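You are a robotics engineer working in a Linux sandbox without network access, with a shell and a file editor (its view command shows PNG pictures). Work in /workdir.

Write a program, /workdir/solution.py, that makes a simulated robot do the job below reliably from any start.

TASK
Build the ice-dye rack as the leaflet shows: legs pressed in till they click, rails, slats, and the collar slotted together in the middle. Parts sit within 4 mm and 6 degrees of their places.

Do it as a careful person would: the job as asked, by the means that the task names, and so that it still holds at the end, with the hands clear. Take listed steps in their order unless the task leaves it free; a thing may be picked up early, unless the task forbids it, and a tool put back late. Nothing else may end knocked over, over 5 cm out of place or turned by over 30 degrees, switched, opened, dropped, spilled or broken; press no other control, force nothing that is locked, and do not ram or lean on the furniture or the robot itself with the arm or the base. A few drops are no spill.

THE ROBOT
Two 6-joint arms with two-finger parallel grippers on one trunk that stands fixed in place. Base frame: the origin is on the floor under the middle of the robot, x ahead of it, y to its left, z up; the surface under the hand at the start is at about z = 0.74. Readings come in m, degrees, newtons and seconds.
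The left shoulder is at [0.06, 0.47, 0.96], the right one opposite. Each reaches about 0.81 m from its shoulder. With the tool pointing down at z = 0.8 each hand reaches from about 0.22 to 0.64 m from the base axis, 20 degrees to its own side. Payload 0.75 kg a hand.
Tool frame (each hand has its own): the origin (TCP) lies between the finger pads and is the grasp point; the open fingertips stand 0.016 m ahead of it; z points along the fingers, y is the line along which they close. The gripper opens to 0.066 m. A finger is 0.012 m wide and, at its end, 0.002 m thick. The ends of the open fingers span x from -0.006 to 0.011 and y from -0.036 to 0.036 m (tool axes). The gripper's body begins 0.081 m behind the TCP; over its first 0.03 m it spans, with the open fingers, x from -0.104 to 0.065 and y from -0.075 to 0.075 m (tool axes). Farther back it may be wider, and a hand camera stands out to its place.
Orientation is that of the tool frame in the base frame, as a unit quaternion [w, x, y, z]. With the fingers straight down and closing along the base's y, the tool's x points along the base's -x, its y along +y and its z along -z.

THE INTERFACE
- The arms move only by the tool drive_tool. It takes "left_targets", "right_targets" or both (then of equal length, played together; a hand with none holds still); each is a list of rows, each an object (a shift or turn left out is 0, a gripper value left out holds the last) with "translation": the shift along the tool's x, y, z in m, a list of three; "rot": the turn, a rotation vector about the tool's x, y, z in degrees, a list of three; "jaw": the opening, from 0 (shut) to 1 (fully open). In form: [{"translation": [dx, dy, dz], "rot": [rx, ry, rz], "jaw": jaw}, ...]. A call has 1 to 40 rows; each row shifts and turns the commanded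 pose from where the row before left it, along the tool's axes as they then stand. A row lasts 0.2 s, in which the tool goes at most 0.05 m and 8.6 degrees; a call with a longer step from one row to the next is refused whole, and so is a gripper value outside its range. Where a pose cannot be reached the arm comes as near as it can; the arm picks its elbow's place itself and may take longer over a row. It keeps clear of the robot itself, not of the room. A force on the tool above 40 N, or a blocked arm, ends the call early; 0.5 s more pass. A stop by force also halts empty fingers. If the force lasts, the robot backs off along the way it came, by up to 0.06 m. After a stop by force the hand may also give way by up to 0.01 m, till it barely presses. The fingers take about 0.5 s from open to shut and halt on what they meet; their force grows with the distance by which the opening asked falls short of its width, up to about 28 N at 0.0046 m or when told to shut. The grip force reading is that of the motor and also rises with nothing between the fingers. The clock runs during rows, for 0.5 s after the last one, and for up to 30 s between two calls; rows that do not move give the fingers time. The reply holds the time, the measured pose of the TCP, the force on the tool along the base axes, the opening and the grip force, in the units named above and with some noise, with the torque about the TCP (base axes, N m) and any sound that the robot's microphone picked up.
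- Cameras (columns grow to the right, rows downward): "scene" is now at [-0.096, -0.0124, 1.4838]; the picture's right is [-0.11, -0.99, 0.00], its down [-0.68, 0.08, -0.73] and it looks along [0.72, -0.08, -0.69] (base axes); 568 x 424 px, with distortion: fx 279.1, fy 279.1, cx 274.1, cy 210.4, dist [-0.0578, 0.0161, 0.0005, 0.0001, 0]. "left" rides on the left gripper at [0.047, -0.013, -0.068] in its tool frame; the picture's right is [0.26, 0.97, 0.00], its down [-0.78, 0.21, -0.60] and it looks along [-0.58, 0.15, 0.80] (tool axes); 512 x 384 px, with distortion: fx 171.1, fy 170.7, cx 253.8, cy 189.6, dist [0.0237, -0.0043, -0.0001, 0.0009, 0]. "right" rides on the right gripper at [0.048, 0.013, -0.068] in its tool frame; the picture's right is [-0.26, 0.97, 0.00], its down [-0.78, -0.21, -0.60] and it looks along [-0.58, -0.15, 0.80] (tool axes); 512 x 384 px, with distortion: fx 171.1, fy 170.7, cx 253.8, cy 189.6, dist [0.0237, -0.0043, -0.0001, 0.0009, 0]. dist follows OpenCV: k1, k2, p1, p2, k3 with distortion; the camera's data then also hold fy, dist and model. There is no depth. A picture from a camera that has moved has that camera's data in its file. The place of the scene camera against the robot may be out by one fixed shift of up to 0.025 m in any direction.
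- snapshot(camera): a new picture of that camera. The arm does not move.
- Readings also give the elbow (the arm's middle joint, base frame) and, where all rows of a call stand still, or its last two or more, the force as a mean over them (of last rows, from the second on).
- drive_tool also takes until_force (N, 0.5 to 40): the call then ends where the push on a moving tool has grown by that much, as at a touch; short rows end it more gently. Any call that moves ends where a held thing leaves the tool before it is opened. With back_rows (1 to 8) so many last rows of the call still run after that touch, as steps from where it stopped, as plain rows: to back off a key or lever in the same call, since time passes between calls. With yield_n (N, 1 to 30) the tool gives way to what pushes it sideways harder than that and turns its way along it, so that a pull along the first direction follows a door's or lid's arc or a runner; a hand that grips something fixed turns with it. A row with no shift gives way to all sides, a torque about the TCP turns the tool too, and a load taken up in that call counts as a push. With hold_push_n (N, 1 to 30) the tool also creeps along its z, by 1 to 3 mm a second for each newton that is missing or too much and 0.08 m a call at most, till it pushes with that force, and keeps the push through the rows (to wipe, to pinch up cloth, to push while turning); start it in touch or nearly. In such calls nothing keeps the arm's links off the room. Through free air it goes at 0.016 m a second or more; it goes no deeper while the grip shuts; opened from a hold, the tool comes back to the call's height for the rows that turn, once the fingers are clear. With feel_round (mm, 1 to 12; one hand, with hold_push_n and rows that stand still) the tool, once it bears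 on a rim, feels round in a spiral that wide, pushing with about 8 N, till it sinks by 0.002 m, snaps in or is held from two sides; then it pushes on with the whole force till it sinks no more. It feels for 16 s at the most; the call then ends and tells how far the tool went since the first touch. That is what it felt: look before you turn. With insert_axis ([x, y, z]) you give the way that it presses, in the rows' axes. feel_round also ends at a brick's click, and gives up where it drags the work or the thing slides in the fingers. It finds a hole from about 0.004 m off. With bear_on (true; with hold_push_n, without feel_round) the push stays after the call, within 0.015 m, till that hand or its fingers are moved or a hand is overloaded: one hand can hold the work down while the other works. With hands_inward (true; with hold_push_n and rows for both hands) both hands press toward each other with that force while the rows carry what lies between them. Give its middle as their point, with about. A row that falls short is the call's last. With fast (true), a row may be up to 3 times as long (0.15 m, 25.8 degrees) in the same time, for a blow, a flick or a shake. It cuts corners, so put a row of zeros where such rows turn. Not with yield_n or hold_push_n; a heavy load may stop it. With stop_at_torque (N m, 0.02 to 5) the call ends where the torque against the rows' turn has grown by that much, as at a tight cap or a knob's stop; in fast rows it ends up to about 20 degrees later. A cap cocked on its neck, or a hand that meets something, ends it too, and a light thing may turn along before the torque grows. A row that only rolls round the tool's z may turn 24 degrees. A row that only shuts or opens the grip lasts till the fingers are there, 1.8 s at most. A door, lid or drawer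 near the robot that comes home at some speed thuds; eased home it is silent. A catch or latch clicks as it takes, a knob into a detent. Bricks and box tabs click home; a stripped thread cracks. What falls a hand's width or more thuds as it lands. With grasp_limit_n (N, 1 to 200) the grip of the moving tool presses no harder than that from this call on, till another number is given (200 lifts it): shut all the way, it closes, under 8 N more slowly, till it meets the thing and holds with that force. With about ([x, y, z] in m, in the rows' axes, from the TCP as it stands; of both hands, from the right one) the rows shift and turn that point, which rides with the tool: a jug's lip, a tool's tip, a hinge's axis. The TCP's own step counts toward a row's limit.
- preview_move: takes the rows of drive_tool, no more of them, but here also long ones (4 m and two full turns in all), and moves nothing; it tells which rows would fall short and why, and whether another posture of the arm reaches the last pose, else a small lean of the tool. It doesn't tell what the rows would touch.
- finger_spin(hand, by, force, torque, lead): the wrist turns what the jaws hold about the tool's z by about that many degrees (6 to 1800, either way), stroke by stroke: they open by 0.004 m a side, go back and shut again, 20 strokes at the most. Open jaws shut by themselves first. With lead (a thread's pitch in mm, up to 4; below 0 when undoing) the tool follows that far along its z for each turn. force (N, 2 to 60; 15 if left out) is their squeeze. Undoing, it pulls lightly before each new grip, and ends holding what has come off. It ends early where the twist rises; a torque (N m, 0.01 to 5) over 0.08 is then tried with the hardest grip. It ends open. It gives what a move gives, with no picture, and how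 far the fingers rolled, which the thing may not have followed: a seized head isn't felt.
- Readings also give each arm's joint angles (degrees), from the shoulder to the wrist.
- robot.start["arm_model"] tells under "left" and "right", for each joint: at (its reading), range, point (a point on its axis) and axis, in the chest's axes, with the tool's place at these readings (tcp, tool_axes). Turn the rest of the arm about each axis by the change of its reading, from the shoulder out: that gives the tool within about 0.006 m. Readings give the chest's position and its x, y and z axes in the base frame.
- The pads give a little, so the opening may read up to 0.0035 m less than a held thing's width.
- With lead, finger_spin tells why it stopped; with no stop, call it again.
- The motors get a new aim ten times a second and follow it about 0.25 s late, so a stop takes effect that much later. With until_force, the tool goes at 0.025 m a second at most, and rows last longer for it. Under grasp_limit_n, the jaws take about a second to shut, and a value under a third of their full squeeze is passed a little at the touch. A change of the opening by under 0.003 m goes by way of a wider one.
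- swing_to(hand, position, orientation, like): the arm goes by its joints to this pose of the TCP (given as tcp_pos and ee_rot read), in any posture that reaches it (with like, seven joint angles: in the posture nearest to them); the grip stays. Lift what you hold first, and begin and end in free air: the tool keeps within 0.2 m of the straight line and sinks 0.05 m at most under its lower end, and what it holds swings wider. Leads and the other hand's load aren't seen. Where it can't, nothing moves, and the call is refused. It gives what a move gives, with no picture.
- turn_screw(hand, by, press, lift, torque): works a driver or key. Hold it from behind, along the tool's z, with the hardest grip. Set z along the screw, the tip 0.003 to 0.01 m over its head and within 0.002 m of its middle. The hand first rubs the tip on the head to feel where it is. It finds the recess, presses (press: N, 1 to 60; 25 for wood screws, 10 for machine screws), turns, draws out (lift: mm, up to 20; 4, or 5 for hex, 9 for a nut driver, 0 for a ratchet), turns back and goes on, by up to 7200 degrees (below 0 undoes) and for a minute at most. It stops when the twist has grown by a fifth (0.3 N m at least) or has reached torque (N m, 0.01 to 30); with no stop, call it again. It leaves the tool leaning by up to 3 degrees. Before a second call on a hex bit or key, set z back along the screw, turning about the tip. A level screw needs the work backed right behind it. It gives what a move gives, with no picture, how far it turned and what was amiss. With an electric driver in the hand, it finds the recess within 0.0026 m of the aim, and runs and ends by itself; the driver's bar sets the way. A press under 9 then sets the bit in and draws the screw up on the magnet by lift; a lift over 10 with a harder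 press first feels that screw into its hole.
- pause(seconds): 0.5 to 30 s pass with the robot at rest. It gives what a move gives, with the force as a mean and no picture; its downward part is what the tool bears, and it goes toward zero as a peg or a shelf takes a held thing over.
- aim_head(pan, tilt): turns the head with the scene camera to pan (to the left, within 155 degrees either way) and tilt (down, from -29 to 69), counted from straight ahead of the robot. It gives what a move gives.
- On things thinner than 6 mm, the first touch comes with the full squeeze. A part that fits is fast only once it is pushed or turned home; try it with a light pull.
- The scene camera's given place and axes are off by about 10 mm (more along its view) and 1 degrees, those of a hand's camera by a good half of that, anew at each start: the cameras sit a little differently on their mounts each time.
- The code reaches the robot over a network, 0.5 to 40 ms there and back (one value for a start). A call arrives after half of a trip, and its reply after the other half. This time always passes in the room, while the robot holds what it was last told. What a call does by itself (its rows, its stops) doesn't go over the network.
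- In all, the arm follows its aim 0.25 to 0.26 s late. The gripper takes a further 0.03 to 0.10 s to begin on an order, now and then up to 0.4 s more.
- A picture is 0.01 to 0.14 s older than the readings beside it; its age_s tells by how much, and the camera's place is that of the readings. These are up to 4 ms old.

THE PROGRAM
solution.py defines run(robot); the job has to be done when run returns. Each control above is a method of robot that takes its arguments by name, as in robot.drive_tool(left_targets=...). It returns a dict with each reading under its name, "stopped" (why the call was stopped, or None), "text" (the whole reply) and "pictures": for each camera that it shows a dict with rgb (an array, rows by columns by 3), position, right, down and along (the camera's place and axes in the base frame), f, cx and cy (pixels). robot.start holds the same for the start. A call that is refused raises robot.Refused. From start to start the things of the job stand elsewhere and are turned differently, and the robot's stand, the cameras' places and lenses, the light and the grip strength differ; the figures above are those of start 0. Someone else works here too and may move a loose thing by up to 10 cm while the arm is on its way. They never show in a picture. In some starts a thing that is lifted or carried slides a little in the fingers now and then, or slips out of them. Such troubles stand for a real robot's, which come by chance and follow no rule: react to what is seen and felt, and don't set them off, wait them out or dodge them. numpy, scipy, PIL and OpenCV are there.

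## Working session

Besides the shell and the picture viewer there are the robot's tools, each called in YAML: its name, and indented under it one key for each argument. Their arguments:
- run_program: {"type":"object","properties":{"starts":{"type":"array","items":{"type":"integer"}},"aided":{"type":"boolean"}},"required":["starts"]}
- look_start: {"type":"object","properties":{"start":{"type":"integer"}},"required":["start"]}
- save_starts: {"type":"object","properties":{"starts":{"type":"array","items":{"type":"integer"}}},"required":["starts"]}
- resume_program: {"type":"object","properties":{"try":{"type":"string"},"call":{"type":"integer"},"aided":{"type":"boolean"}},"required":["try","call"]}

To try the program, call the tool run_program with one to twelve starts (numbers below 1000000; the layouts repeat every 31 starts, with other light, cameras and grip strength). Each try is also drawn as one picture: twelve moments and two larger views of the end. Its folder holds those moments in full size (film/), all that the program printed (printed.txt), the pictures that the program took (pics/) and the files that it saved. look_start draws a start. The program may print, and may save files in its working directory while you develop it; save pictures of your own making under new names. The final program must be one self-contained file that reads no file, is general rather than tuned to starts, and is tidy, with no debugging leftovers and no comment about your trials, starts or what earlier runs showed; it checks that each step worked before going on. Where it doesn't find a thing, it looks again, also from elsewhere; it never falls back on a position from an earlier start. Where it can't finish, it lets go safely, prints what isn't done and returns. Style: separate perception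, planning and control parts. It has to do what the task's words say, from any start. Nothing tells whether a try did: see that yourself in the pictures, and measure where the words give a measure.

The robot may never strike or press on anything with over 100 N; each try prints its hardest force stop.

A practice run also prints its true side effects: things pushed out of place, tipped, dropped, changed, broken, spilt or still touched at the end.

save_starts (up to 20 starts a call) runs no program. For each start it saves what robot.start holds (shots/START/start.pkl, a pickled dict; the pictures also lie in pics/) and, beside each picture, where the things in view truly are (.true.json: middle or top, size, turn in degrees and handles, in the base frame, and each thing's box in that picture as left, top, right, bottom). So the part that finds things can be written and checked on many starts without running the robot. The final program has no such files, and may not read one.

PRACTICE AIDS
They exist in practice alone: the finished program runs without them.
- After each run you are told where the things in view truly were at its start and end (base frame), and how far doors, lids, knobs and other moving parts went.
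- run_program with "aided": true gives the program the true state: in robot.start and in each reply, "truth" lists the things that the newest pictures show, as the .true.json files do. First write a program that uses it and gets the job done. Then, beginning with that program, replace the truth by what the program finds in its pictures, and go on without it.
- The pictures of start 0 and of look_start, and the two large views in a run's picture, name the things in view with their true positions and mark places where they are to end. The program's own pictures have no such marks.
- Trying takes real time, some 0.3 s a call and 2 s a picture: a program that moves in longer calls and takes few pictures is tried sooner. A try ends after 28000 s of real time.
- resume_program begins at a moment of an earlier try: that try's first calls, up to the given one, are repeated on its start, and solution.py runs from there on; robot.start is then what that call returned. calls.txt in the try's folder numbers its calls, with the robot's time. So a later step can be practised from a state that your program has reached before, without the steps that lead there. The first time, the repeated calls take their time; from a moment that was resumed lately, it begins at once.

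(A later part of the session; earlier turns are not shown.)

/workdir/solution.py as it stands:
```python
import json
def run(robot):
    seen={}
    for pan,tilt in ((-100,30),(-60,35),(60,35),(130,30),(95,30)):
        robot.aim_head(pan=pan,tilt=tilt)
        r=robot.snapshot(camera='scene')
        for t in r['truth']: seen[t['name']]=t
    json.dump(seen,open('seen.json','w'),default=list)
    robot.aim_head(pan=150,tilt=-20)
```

View /workdir/tmp/a.png

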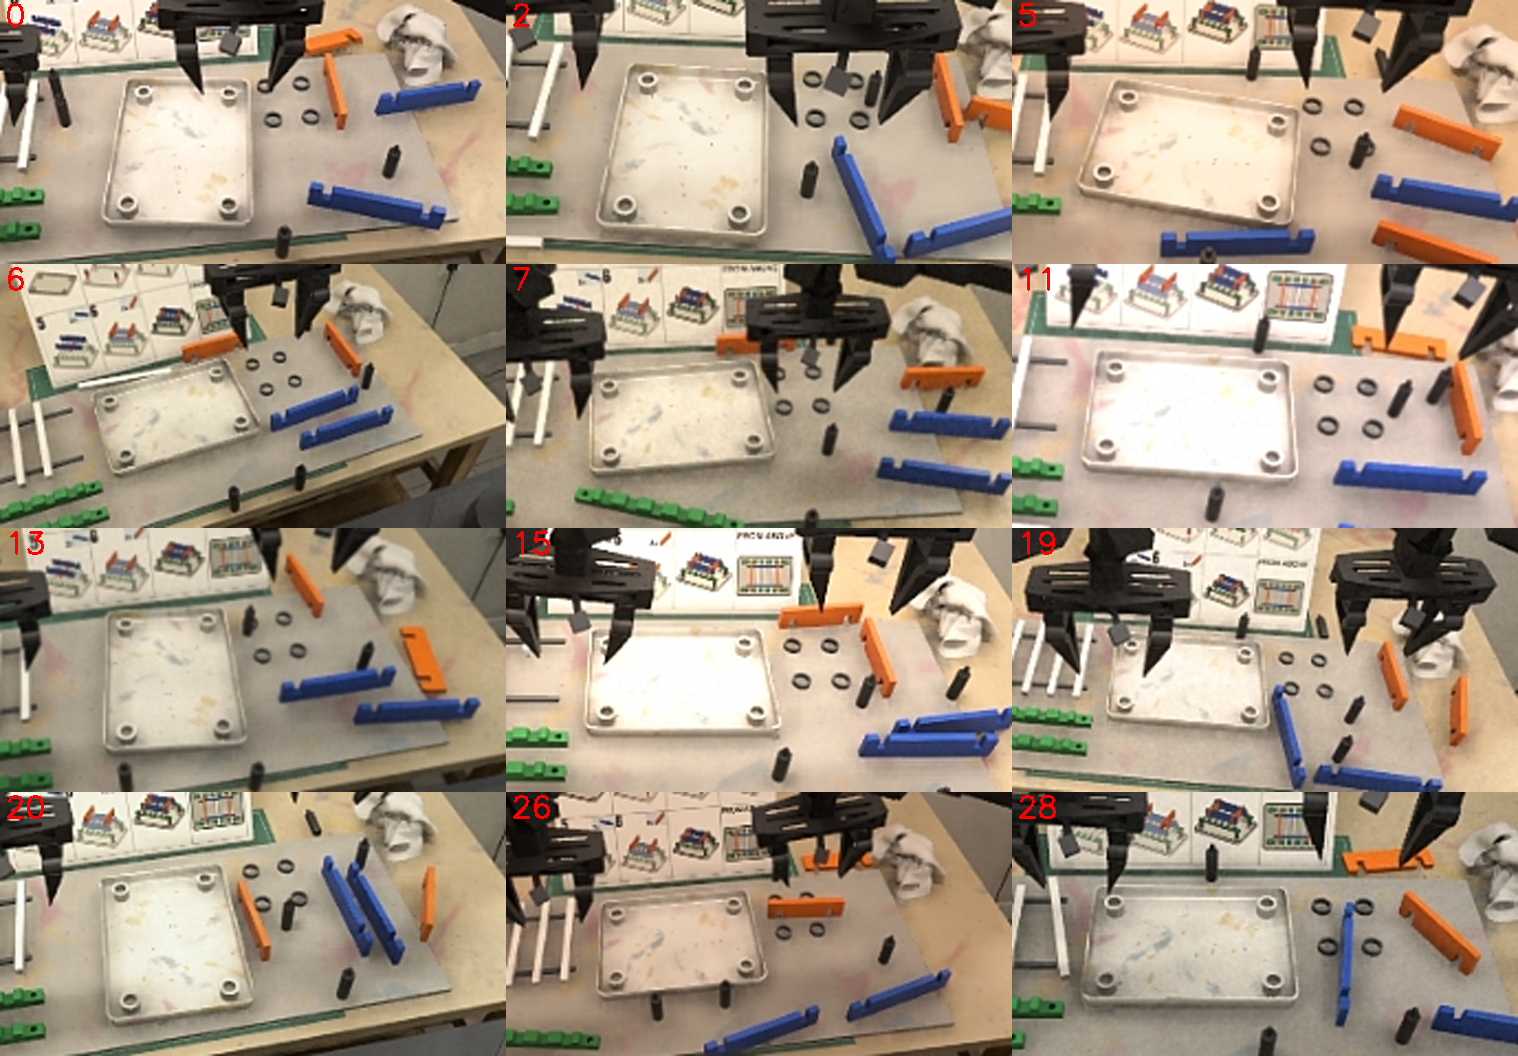

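```bash
cd /workdir; ls; wc -l src/*; cat mk.sh
```

```text
mk.sh
pics
runs
shots
solution.py
src
start0
tmp
   127 src/a_geom.py
   290 src/b_shapes.py
   111 src/c_kin.py
   231 src/d_view.py
   177 src/e_belief.py
   388 src/f_sight.py
   380 src/g_plan.py
    99 src/h_control.py
   255 src/i_job.py
    50 src/xlib.py
    31 src/xlib2.py
    81 src/z_debug.py
  2220 total
#!/bin/bash
# usage: mk.sh [extra files...]  -> solution.py
cat src/[a-w]_*.py "$@" > solution.py && python3 -c "import ast;ast.parse(open('solution.py').read())"
```

```bash
cd /workdir; cat src/a_geom.py src/b_shapes.py src/c_kin.py
```

```text
"""Builds the ice-dye rack: legs into the pan, rails, slats, and the slotted collar.

Sections: geometry and part models, arm kinematics, perception, planning, control, the job.
Lengths are in metres, angles in radians, poses are 4x4 matrices.
"""
import collections
import copy
import functools
import itertools
import math

import cv2
import numpy as np
from scipy.spatial import ConvexHull
from scipy.spatial.transform import Rotation

cv2.setNumThreads(1)

# ======================================================================================
# Geometry
# ======================================================================================
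MM = 0.001
DEG = math.pi / 180
EX, EY, EZ = np.eye(3)


def unit(v):
    v = np.asarray(v, float)
    return v / (np.linalg.norm(v, axis=-1, keepdims=True) + 1e-12)


def norm(v):
    return float(np.linalg.norm(v))


def cross(a, b):
    a, b = np.asarray(a), np.asarray(b)
    return np.stack([a[..., 1] * b[..., 2] - a[..., 2] * b[..., 1],
                     a[..., 2] * b[..., 0] - a[..., 0] * b[..., 2],
                     a[..., 0] * b[..., 1] - a[..., 1] * b[..., 0]], -1)


def skew(v):
    return np.array([[0, -v[2], v[1]], [v[2], 0, -v[0]], [-v[1], v[0], 0.0]])


def rot(vector):
    """Rotation matrix of a rotation vector."""
    return cv2.Rodrigues(np.array(vector, float))[0]


def rotvec(R):
    return Rotation.from_matrix(R).as_rotvec()


def turn_between(a, b):
    """The smallest rotation that takes direction a to direction b."""
    axis = cross(a, b)
    return rot(unit(axis) * math.atan2(norm(axis), float(np.dot(a, b))))


def angle_between(a, b):
    return math.atan2(norm(cross(a, b)), float(np.dot(a, b)))


def wrap(angle):
    return (angle + math.pi) % (2 * math.pi) - math.pi


def pose(p=(0, 0, 0), R=None):
    T = np.eye(4)
    T[:3, 3] = p
    if R is not None:
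        T[:3, :3] = R
    return T


def flat_pose(x, y, z, yaw):
    return pose((x, y, z), rot(EZ * yaw))


def inv(T):
    return pose(-T[:3, :3].T @ T[:3, 3], T[:3, :3].T)


def apply(T, points):
    return np.asarray(points) @ T[:3, :3].T + T[:3, 3]


def shifted(T, d):
    return pose(T[:3, 3] + d, T[:3, :3])


def nudged(T, d):
    """T shifted by d[:3] and turned about its own origin by d[3:], both in the parent's axes."""
    return pose(T[:3, 3] + d[:3], rot(d[3:]) @ T[:3, :3])


def difference(A, B):
    """The nudge that takes pose B to pose A."""
    return np.r_[A[:3, 3] - B[:3, 3], rotvec(A[:3, :3] @ B[:3, :3].T)]


def blend(A, B, share):
    return nudged(A, difference(B, A) * share)


def lever(offset):
    """Turns a nudge about one point into the same motion about a point that lies offset from it."""
    M = np.eye(6)
    M[:3, 3:] = -skew(offset)
    return M


def both(R):
    """Rotates the shift and the turn of a nudge."""
    return np.kron(np.eye(2), R)


def spread(shift, turn, R=None):
    """A nudge's covariance from standard deviations in mm and degrees along the axes R."""
    C = np.diag(np.r_[np.ones(3) * shift * MM, np.ones(3) * turn * DEG] ** 2)
    return C if R is None else both(R) @ C @ both(R).T


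def yaw_of(T):
    return math.atan2(T[1, 0], T[0, 0])


# ======================================================================================
# Part models: sharp edges to find in pictures, convex solids for hiding and for collisions
# ======================================================================================
class Shape:
    """A part in its own frame: origin in the middle of its box, x along it, z up as built."""
    SPACING = 1.5 * MM

    def __init__(self, colour, size, grain=4.0):
        self.colour, self.grain = colour, grain * MM
        self.half = np.array(size) * MM / 2
        self.samples, self.tubes, self.hulls = [], [], []

    def line(self, a, b, n1, n2, w1, w2, convex=True, weight=1.0):
        """An edge between faces with normals n1, n2, which extend from it by the vectors w1, w2."""
        a, b = np.array(a) * MM, np.array(b) * MM
        count = max(1, round(norm(b - a) / self.SPACING))
        for share in (np.arange(count) + 0.5) / count:
            self.samples.append(np.r_[a + (b - a) * share, (b - a) / count, n1, n2,
                                      np.array(w1) * MM, np.array(w2) * MM, convex, weight])

    def circle(self, centre, radius, face1, face2, convex=True, weight=1.0):
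        """A round edge about z; each face is (radial and axial normal, radial and axial extent)."""
        count = max(16, round(2 * math.pi * radius * MM / self.SPACING * 1.5))
        for angle in np.arange(count) * 2 * math.pi / count:
            out = np.array([math.cos(angle), math.sin(angle), 0])
            n1, w1, n2, w2 = [out * r + EZ * z for r, z in np.reshape(face1 + face2, (4, 2))]
            self.samples.append(np.r_[(np.array(centre) + out * radius) * MM,
                                      cross(EZ, out) * 2 * math.pi * radius * MM / count,
                                      unit(n1), unit(n2), w1 * MM, w2 * MM, convex, weight])

    def prism(self, profile, width):
        """The edges of a counter-clockwise (x, z) profile drawn out along y."""
        points = np.array([(x, 0, z) for x, z in profile], float)
        sides = np.roll(points, -1, 0) - points
        normals = unit(cross(EY, sides))
        for i, (a, side, n) in enumerate(zip(points, sides, normals)):
            for y in (EY, -EY):
                self.line(a + y * width / 2, a + side + y * width / 2, y, n, -n * 9, -y * width)
            self.line(a - EY * width / 2, a + EY * width / 2, normals[i - 1], n, -sides[i - 1], side,
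                      convex=side @ normals[i - 1] < 0)

    def solid(self, vertices):
        self.hulls.append(np.array(list(vertices), float) * MM)

    def slab(self, profile, width):
        self.solid((x, y, z) for x, z in profile for y in (-width / 2, width / 2))

    def box(self, low, high):
        self.solid(itertools.product(*zip(low, high)))

    def tube(self, x, y, z0, r0, z1, r1):
        self.tubes.append(np.array([x, y, z0, r0, z1, r1]) * MM)
        self.solid((x + r * math.cos(a), y + r * math.sin(a), z)
                   for z, r in ((z0, r0), (z1, r1)) for a in np.arange(10) * math.pi / 5)

    def finish(self):
        table = np.array(self.samples).reshape(-1, 20)
        self.point, self.along, self.n1, self.n2, self.w1, self.w2 = np.split(table[:, :18], 6, axis=1)
        self.convex, self.weight = table[:, 18] > 0, table[:, 19]
        planes, wire = [], []
        for vertices in self.hulls:
            hull = ConvexHull(vertices)
            planes.append(np.unique(hull.equations.round(5), axis=0))
            for i, j in itertools.combinations(hull.vertices, 2):
                a, b = vertices[i], vertices[j]
                on_both = (np.abs(planes[-1] @ np.c_[[a, b], [1, 1]].T) < 2e-5).all(1)
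                if on_both.sum() >= 2:
                    wire.append(np.linspace(a, b, 2 + int(norm(b - a) / self.grain)))
        most = max(len(p) for p in planes)
        self.planes = np.array([np.vstack([p] + [p[:1]] * (most - len(p))) for p in planes])
        wire = np.vstack(wire)
        self.wire = wire[np.unique(np.round(wire / (0.4 * self.grain)), axis=0, return_index=True)[1]]
        self.low, self.high = wire.min(0), wire.max(0)
        self.corners = np.array(list(itertools.product(*zip(self.low, self.high))))
        self.radius = float(np.linalg.norm(wire, axis=1).max())
        return self

    def clearance(self, points):
        """Roughly the distance of points (own frame) from the part; negative inside."""
        return (self.planes[..., :3] @ points.T + self.planes[..., 3:]).max(1).min(0)

    def hides(self, eye, points, grow=-0.4 * MM):
        """Which points (own frame) the part covers when seen from eye."""
        start = (self.planes[..., :3] @ eye + self.planes[..., 3] - grow)[..., None]
        rate = self.planes[..., :3] @ (points - eye).T
        t = -start / np.where(np.abs(rate) < 1e-9, 1e-9, rate)
        enter = np.maximum(np.where(rate < 0, t, 0).max(1), 0)
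        return (enter < np.where(rate >= 0, t, 1).min(1).clip(None, 1)).any(0)

    def outline(self, eye):
        """Edge samples that face the eye: point, step along, step inward, is-silhouette, weight, face extents.

        The pale parts show by their shading alone: there inward means toward the brighter, upturned face.
        """
        sight = eye - self.point
        front1, front2 = (sight * self.n1).sum(1) > 0, (sight * self.n2).sum(1) > 0
        keep = np.where(self.convex, front1 | front2, front1 & front2)
        near = np.where(front1[:, None], self.w1, self.w2)
        far = np.where(front1[:, None], self.w2, self.w1)
        inward = np.where((front1 != front2)[:, None], -(self.n1 + self.n2), near)
        rim, shaded = front1 != front2, self.colour in ('white', 'plain')
        if shaded:
            inward, rim = inward * np.where(np.where(front1, self.n1[:, 2], self.n2[:, 2]) > 0.5, 1, -1)[:, None], keep
        rows = [np.c_[self.point, self.along, unit(inward), rim, self.weight, near, far][keep]]
        for x, y, z0, r0, z1, r1 in self.tubes:
            offset = eye[:2] - (x, y)
            slope = (r1 - r0) / (z1 - z0)
            cosine = (r0 + slope * (eye[2] - z0)) / max(norm(offset), 1e-6)
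            if abs(cosine) > 0.9:
                continue
            count = max(2, round((z1 - z0) / self.SPACING))
            share = ((np.arange(count) + 0.5) / count)[:, None]
            for side in (-1, 1):
                angle = math.atan2(offset[1], offset[0]) + side * math.acos(cosine)
                out = np.array([math.cos(angle), math.sin(angle), 0])
                a, b = np.array([x, y, z0]) + out * r0, np.array([x, y, z1]) + out * r1
                rest = np.r_[(b - a) / count, out if shaded else -out, 1, 1, -out * 2 * r0, -out * 2 * r0]
                rows.append(np.c_[a + (b - a) * share, np.tile(rest, (count, 1))])
        return np.vstack(rows)


def distance(a, A, b, B, beyond=0.02):
    """Roughly the gap between shapes a and b at poses A and B, up to beyond; negative if they overlap."""
    gap = beyond
    if norm(A[:3, 3] - B[:3, 3]) < a.radius + b.radius + beyond:
        for one, other, T in ((a, b, inv(B) @ A), (b, a, inv(A) @ B)):
            points = apply(T, one.wire)
            points = points[((points > other.low - beyond) & (points < other.high + beyond)).all(1)]
            if len(points):
                gap = min(gap, float(other.clearance(points).min()))
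    return gap


def tooth(x0, x1, z0, z1, chamfer=2.1):
    """A chamfered tooth's profile from its right foot to its left foot."""
    return [(x1, z0), (x1, z1 - chamfer), (x1 - chamfer, z1), (x0 + chamfer, z1), (x0, z1 - chamfer), (x0, z0)]


def make_rail():
    shape = Shape('green', (236, 18, 22))
    floor, pitch, notch = 3.0, 36.0, 6.4
    spans = [(2 * pitch + notch, 2 * pitch + notch + 13.8)] + [(k * pitch + notch, (k + 1) * pitch - notch) for k in (1, 0)]
    spans += [(-b, -a) for a, b in reversed(spans)]
    teeth = [tooth(a, b, floor, 11) for a, b in spans]
    shape.prism([(-118, -11), (118, -11), (118, floor)] + sum(teeth, []) + [(-118, floor)], 18)
    shape.box((-118, -9, -11), (118, 9, floor))
    for profile in teeth:
        shape.slab([(x, z - 2 * (z == floor)) for x, z in profile], 18)
    for x in (-105, 105):
        shape.circle((x, 0, floor), 4.7, (0, 1, 4, 0), (-1, 0, 0, -14))
        shape.circle((x, 0, -11), 4.7, (0, -1, 4, 0), (-1, 0, 0, 14))
    return shape.finish()


def make_wall(colour, length, slot_at, up):
    """A collar wall whose two slots open upward (up = 1) or downward (up = -1)."""
    shape = Shape(colour, (length, 10, 40))
    end, floor, slot = length / 2, -0.3, 5.65
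    spans = [(slot_at + slot, end), (slot - slot_at, slot_at - slot), (-end, -slot_at - slot)]
    teeth = [tooth(a, b, floor, 20) for a, b in spans]
    shape.prism([(x * up, z * up) for x, z in [(-end, -20), (end, -20)] + sum(teeth, [])[1:-1]], 10)
    shape.slab([(x, z * up) for x in (-end, end) for z in (-20, floor)], 10)
    for profile in teeth:
        shape.slab([(x, (z - 2 * (z == floor)) * up) for x, z in profile], 10)
    return shape.finish()


def make_slat():
    shape = Shape('white', (180, 12, 12))
    for out, reach, run, span in rectangle_sides(89.8, 5.8):
        middle = out * reach + EZ * 6
        shape.line(middle - run * span, middle + run * span, EZ, out, -out * 12, -EZ * 12)
    shape.box((-90, -6, -6), (90, 6, 6))
    return shape.finish()


def make_leg():
    shape = Shape('dark', (18, 18, 65))
    low, shoulder, top = -32.5, 20.2, 32.5
    radius, foot, bevel, peg, tip, taper = 9.0, 7.0, 2.1, 3.9, 3.0, 1.8
    shape.tube(0, 0, low, foot, low + bevel, radius)
    shape.tube(0, 0, low + bevel, radius, shoulder, radius)
    shape.tube(0, 0, shoulder, peg, top - taper, peg)
    shape.tube(0, 0, top - taper, peg, top, tip)
    foot_cone, tip_cone = (bevel, foot - radius), (taper, peg - tip)
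    shape.circle((0, 0, low), foot, (0, -1, -foot, 0), foot_cone + (radius - foot, bevel))
    shape.circle((0, 0, low + bevel), radius, (1, 0, 0, 40), foot_cone + (foot - radius, -bevel))
    shape.circle((0, 0, shoulder), radius, (0, 1, peg - radius, 0), (1, 0, 0, -40))
    shape.circle((0, 0, top - taper), peg, (1, 0, 0, -10), tip_cone + (tip - peg, taper))
    shape.circle((0, 0, top), tip, (0, 1, -2 * tip, 0), tip_cone + (peg - tip, -taper))
    return shape.finish()


def make_pan():
    shape = Shape('plain', (270, 200, 24), grain=5.0)
    top, floor, rim, wall, corner, outer, inner = 10.4, -9.0, 12.0, 2.4, 16.0, 13.4, 9.3
    for x, y in itertools.product((-105, 105), (-68, 68)):
        shape.tube(x, y, floor, outer, top, outer)
        shape.circle((x, y, top), outer, (0, 1, inner - outer, 0), (1, 0, 0, floor - top))
        shape.circle((x, y, top), inner, (0, 1, outer - inner, 0), (-1, 0, 0, floor - top))
    for out, reach, run, span in rectangle_sides(134.7, 99.8):
        a, b = out * reach - run * (span - corner), out * reach + run * (span - corner)
        drop = EZ * (-12 - rim)
        shape.line(a + EZ * rim, b + EZ * rim, EZ, out, -out * wall, drop, weight=0.3)
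        shape.line(a + EZ * rim - out * wall, b + EZ * rim - out * wall, EZ, -out, out * wall, drop, weight=0.3)
        shape.box(a - run * corner * 0.7 - EZ * 12, b + run * corner * 0.7 - out * wall + EZ * rim)
    shape.box((-131, -96, -12), (131, 96, floor))
    return shape.finish()


def rectangle_sides(hx, hy):
    return (EX, hx, EY, hy), (-EX, hx, EY, hy), (EY, hy, EX, hx), (-EY, hy, EX, hx)


def make_board():
    """The work board; z = 0 is its top."""
    shape = Shape('grey', (340, 820, 18), grain=8.0)
    for out, reach, run, span in rectangle_sides(170, 410):
        a, b = out * reach - run * span, out * reach + run * span
        shape.line(a, b, EZ, out, -out * 50, -EZ * 9, weight=0.2)
        shape.line(a - EZ * 9, b - EZ * 9, -EZ, out, -out * 50, EZ * 9, weight=0.2)
    shape.box((-170, -410, -9), (170, 410, 0))
    return shape.finish()


def make_fittings():
    """The leg rings and the slat rests, in the board's frame."""
    shape = Shape('grey', (340, 820, 12), grain=8.0)
    for x, y in itertools.product((30, 105), (-185, -245)):
        shape.box((x - 12, y - 12, 0), (x + 12, y + 12, 6))
    for x in (2, 117):
        shape.box((x - 3, 165, 0), (x + 3, 385, 6))
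    return shape.finish()


def make_leaflet():
    """The leaflet and its stand, in the board's frame."""
    shape = Shape('white', (140, 426, 280), grain=12.0)
    shape.slab([(192, -9), (330, -9), (330, 270), (317, 270)], 426)
    return shape.finish()


FINGER = np.array([[(-0.4, 0, 16), (9.8, 0, 16), (9.5, 2.1, 16), (0, 2.1, 16)],
                   [(-17.2, 4.6, -30), (18.1, 4.9, -30), (18.6, 22.1, -30), (-17, 22.1, -30)]])


@functools.lru_cache(maxsize=None)
def make_fingers(gap):
    """The two fingers in the tool's frame at an opening in mm, as the hand's own camera sees them."""
    shape = Shape('dark', (40, 60, 100))
    for side in (1, -1):
        def placed(points):
            return (np.array(points, float) + EY * gap / 2) * (1, side, 1)

        tip, root = placed(FINGER)
        normals = [unit(cross(root[i] - tip[i], root[(i + 1) % 4] - tip[i])) for i in range(4)]
        normals = [n * np.sign(n @ (root[i] - root.mean(0))) for i, n in enumerate(normals)]
        for i in range(4):
            shape.line(tip[i], root[i], normals[i - 1], normals[i], EZ * 0, EZ * 0, weight=1.0 * (i < 3))
            shape.line(tip[i], tip[(i + 1) % 4], EZ, normals[i], EZ * 0, EZ * 0)
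        shape.solid(np.vstack([tip, root]))
        shape.solid(np.vstack([root, placed([(x, y, z) for x, z in ((-23, -51), (-23, -75), (13, -62)) for y in (6, 40)])]))
        shape.solid(placed([(23 + 8 * math.cos(a), y, 8 * math.sin(a) - 51.5)
                            for a in np.arange(10) * math.pi / 5 for y in (7.8, 23.6)]))
    return shape.finish()


@functools.lru_cache(maxsize=None)
def make_gripper(gap):
    """The whole hand in the tool's frame at an opening in mm, for keeping it clear of things."""
    shape = Shape('dark', (170, 150, 250), grain=6.0)
    for side in (1, -1):
        knuckle = [(x, y, z) for x in (-25, 27) for y in (5, 31) for z in (-40, -82)]
        shape.solid((np.vstack([FINGER.reshape(-1, 3), (-6, 0, 16), (-6, 2, 16)]) + EY * gap / 2) * (1, side, 1))
        shape.solid((np.vstack([FINGER[1], knuckle]) + EY * gap / 2) * (1, side, 1))
    shape.box((-36, -75, -135), (36, 75, -81))
    shape.slab([(-30, -81), (-65, -81), (-106, -105), (-106, -150), (-30, -150)], 84)
    shape.box((30, -28, -110), (66, 28, -62))
    shape.box((-38, -42, -240), (38, 42, -135))
    return shape.finish()


SHAPES = {'board': make_board(), 'pan': make_pan(), 'leg': make_leg(), 'rail': make_rail(), 'slat': make_slat(),
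          'long wall': make_wall('blue', 180, 66, 1), 'short wall': make_wall('orange', 136, 46, -1)}
FITTINGS, LEAFLET = make_fittings(), make_leaflet()
COUNTS = {'board': 1, 'pan': 1, 'rail': 2, 'long wall': 2, 'short wall': 2, 'slat': 5, 'leg': 4}
SPARES = {'leg': 2, 'slat': 2, 'long wall': 1, 'short wall': 1}
TABLE, BOARD_TOP, PAN_FLOOR = 0.740, 0.749, -0.009


# ======================================================================================
# Arm kinematics
# ======================================================================================
HANDS = ('left', 'right')
OTHER = {'left': 'right', 'right': 'left'}
TOOL_DOWN = np.diag([-1.0, 1.0, -1.0])


class Arm:
    """One arm: waist, shoulder, elbow, forearm roll, wrist pitch, wrist roll.

    The true tool pose differs from the one read by an error vector: joint offsets, sag of the three
    pitch joints per N m, link lengths, a nudge of the base, a local remainder, and the camera's mount.
    """
    UPPER_LEAN = 11.23 * DEG
    PITCHES = [1, 2, 4]
    OFFSETS, SAG, LINKS, BASE, SLACK, MOUNT = (slice(a, b) for a, b in ((0, 6), (6, 9), (9, 12), (12, 18), (18, 24), (24, 30)))
    DOUBT = np.r_[np.full(6, 2.0 * DEG), np.array([0.1, 0.3, 0.4]) * DEG, np.full(3, 1.5 * MM),
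                  np.full(3, 4.5 * MM), np.full(3, 0.3 * DEG), np.full(3, 0.45 * MM), np.full(3, 0.12 * DEG),
                  np.array([4.5, 4.5, 6.0]) * MM, np.full(3, 0.4 * DEG)]

    def __init__(self, start, hand):
        model = start['arm_model'][hand]
        points = np.array(model['point'])
        self.shoulder = np.array(start['chest position']) + points[1] @ np.array(start['chest axes'])
        self.links = np.linalg.norm(np.diff([points[1], points[3], points[5], model['tcp']], axis=0), axis=1)
        self.limits = np.array(model['range'])[[0, 1, 3, 4, 5, 6]] * DEG
        self.mount = inv(read_pose(start, hand)) @ camera_pose(start['pictures'][hand])

    def chain(self, q, longer=0.0):
        """The tool pose, and each joint's axis and a point on it."""
        upper, fore, hand = self.links + longer
        R1 = rot(EZ * q[0])
        side = R1[:, 1]
        elbow = self.shoulder + upper * (rot(side * (q[1] + self.UPPER_LEAN)) @ EZ)
        R3 = rot(side * (q[1] + q[2])) @ R1
        wrist = elbow + fore * R3[:, 2]
        R4 = R3 @ rot(EZ * q[3])
        R5 = R4 @ rot(EY * q[4])
        tool = pose(wrist + hand * R5[:, 2], R5 @ rot(EZ * q[5]))
        axes = np.array([EZ, side, side, R3[:, 2], R4[:, 1], R5[:, 2]])
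        return tool, axes, np.array([self.shoulder, self.shoulder, elbow, wrist, wrist, wrist])

    def forward(self, q):
        return self.chain(q)[0]

    def inverse(self, T, longer=0.0, straightest=1.0):
        """Joint angles with the elbow up and the wrist bent one way, for a pose or a stack of poses."""
        upper, fore, hand = self.links + longer
        w = T[..., :3, 3] - hand * T[..., :3, 2] - self.shoulder
        waist = np.arctan2(w[..., 1], w[..., 0])
        bend = np.arccos((((w * w).sum(-1) - upper ** 2 - fore ** 2) / (2 * upper * fore)).clip(-1, straightest))
        lean = (np.arctan2(np.hypot(w[..., 0], w[..., 1]), w[..., 2])
                - np.arctan2(fore * np.sin(bend), upper + fore * np.cos(bend)))
        c, s, cp, sp = np.cos(waist), np.sin(waist), np.cos(lean + bend), np.sin(lean + bend)
        rows = np.stack([np.stack(row, -1) for row in ((c * cp, s * cp, -sp), (-s, c, 0 * c), (c * sp, s * sp, cp))], -2)
        M = rows @ T[..., :3, :3]
        return np.stack([waist, lean - self.UPPER_LEAN, bend + self.UPPER_LEAN, np.arctan2(M[..., 1, 2], M[..., 0, 2]),
                         np.arccos(M[..., 2, 2].clip(-1, 1)), np.arctan2(M[..., 2, 1], -M[..., 2, 0])], -1)

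    def raised(self, q, angle):
        """The arm swung up at the shoulder; once the upper arm stands upright, at the elbow."""
        share = np.clip(q[1] + self.UPPER_LEAN - 4 * DEG, 0, angle)
        return q - np.array([0, share, angle - share, 0, 0, 0])

    def load(self, q):
        """Roughly the torques that the arm's weight puts on the three pitch joints."""
        tool, axes, points = self.chain(q)
        masses = ((0.8, (points[1] + points[2]) / 2, 1), (0.7, (points[2] + points[3]) / 2, 2),
                  (0.9, points[3] + 0.09 * tool[:3, 2], 4))
        return np.array([sum(-9.8 * mass * cross(axes[j], centre - points[j])[2] for mass, centre, last in masses if last >= j)
                         for j in self.PITCHES])

    def true_pose(self, q, error):
        """Where the tool is when the joints read q, and how that depends on the error vector."""
        load = self.load(q)
        angles = q + error[self.OFFSETS]
        angles[self.PITCHES] += error[self.SAG] * load
        tool, axes, points = self.chain(angles, error[self.LINKS])
        J = np.zeros((6, len(error)))
        J[:, self.OFFSETS] = np.vstack([cross(axes, tool[:3, 3] - points).T, axes.T])
        J[:, self.SAG] = J[:, self.PITCHES] * load
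        J[:3, self.LINKS] = np.array([unit(points[2] - points[1]), axes[3], axes[5]]).T
        J[:, self.BASE] = lever(tool[:3, 3] - self.shoulder)
        J[:, self.SLACK] = np.eye(6)
        return nudged(self._base(error) @ tool, error[self.SLACK]), J

    def reading_for(self, T, error):
        """The joint readings at which the tool is truly at T."""
        q = self.rough_reading(nudged(T, -error[self.SLACK]), error)
        q[self.PITCHES] -= error[self.SAG] * self.load(q)
        return q

    def rough_reading(self, T, error):
        """As reading_for, for a stack of poses, leaving out the smallest terms. The elbow stays a little bent."""
        straightest = math.cos(10 * DEG + error[self.OFFSETS][2])
        return self.inverse(inv(self._base(error)) @ T, error[self.LINKS], straightest) - error[self.OFFSETS]

    def _base(self, error):
        return nudged(pose(self.shoulder), error[self.BASE]) @ pose(-self.shoulder)


def read_pose(reading, hand):
    w, x, y, z = reading[hand + '_ee_rot']
    return pose(reading[hand + '_tcp_pos'], Rotation.from_quat([x, y, z, w]).as_matrix())


def camera_pose(data):
    return pose(data['position'], Rotation.from_matrix(np.array([data['right'], data['down'], data['along']]).T).as_matrix())
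```

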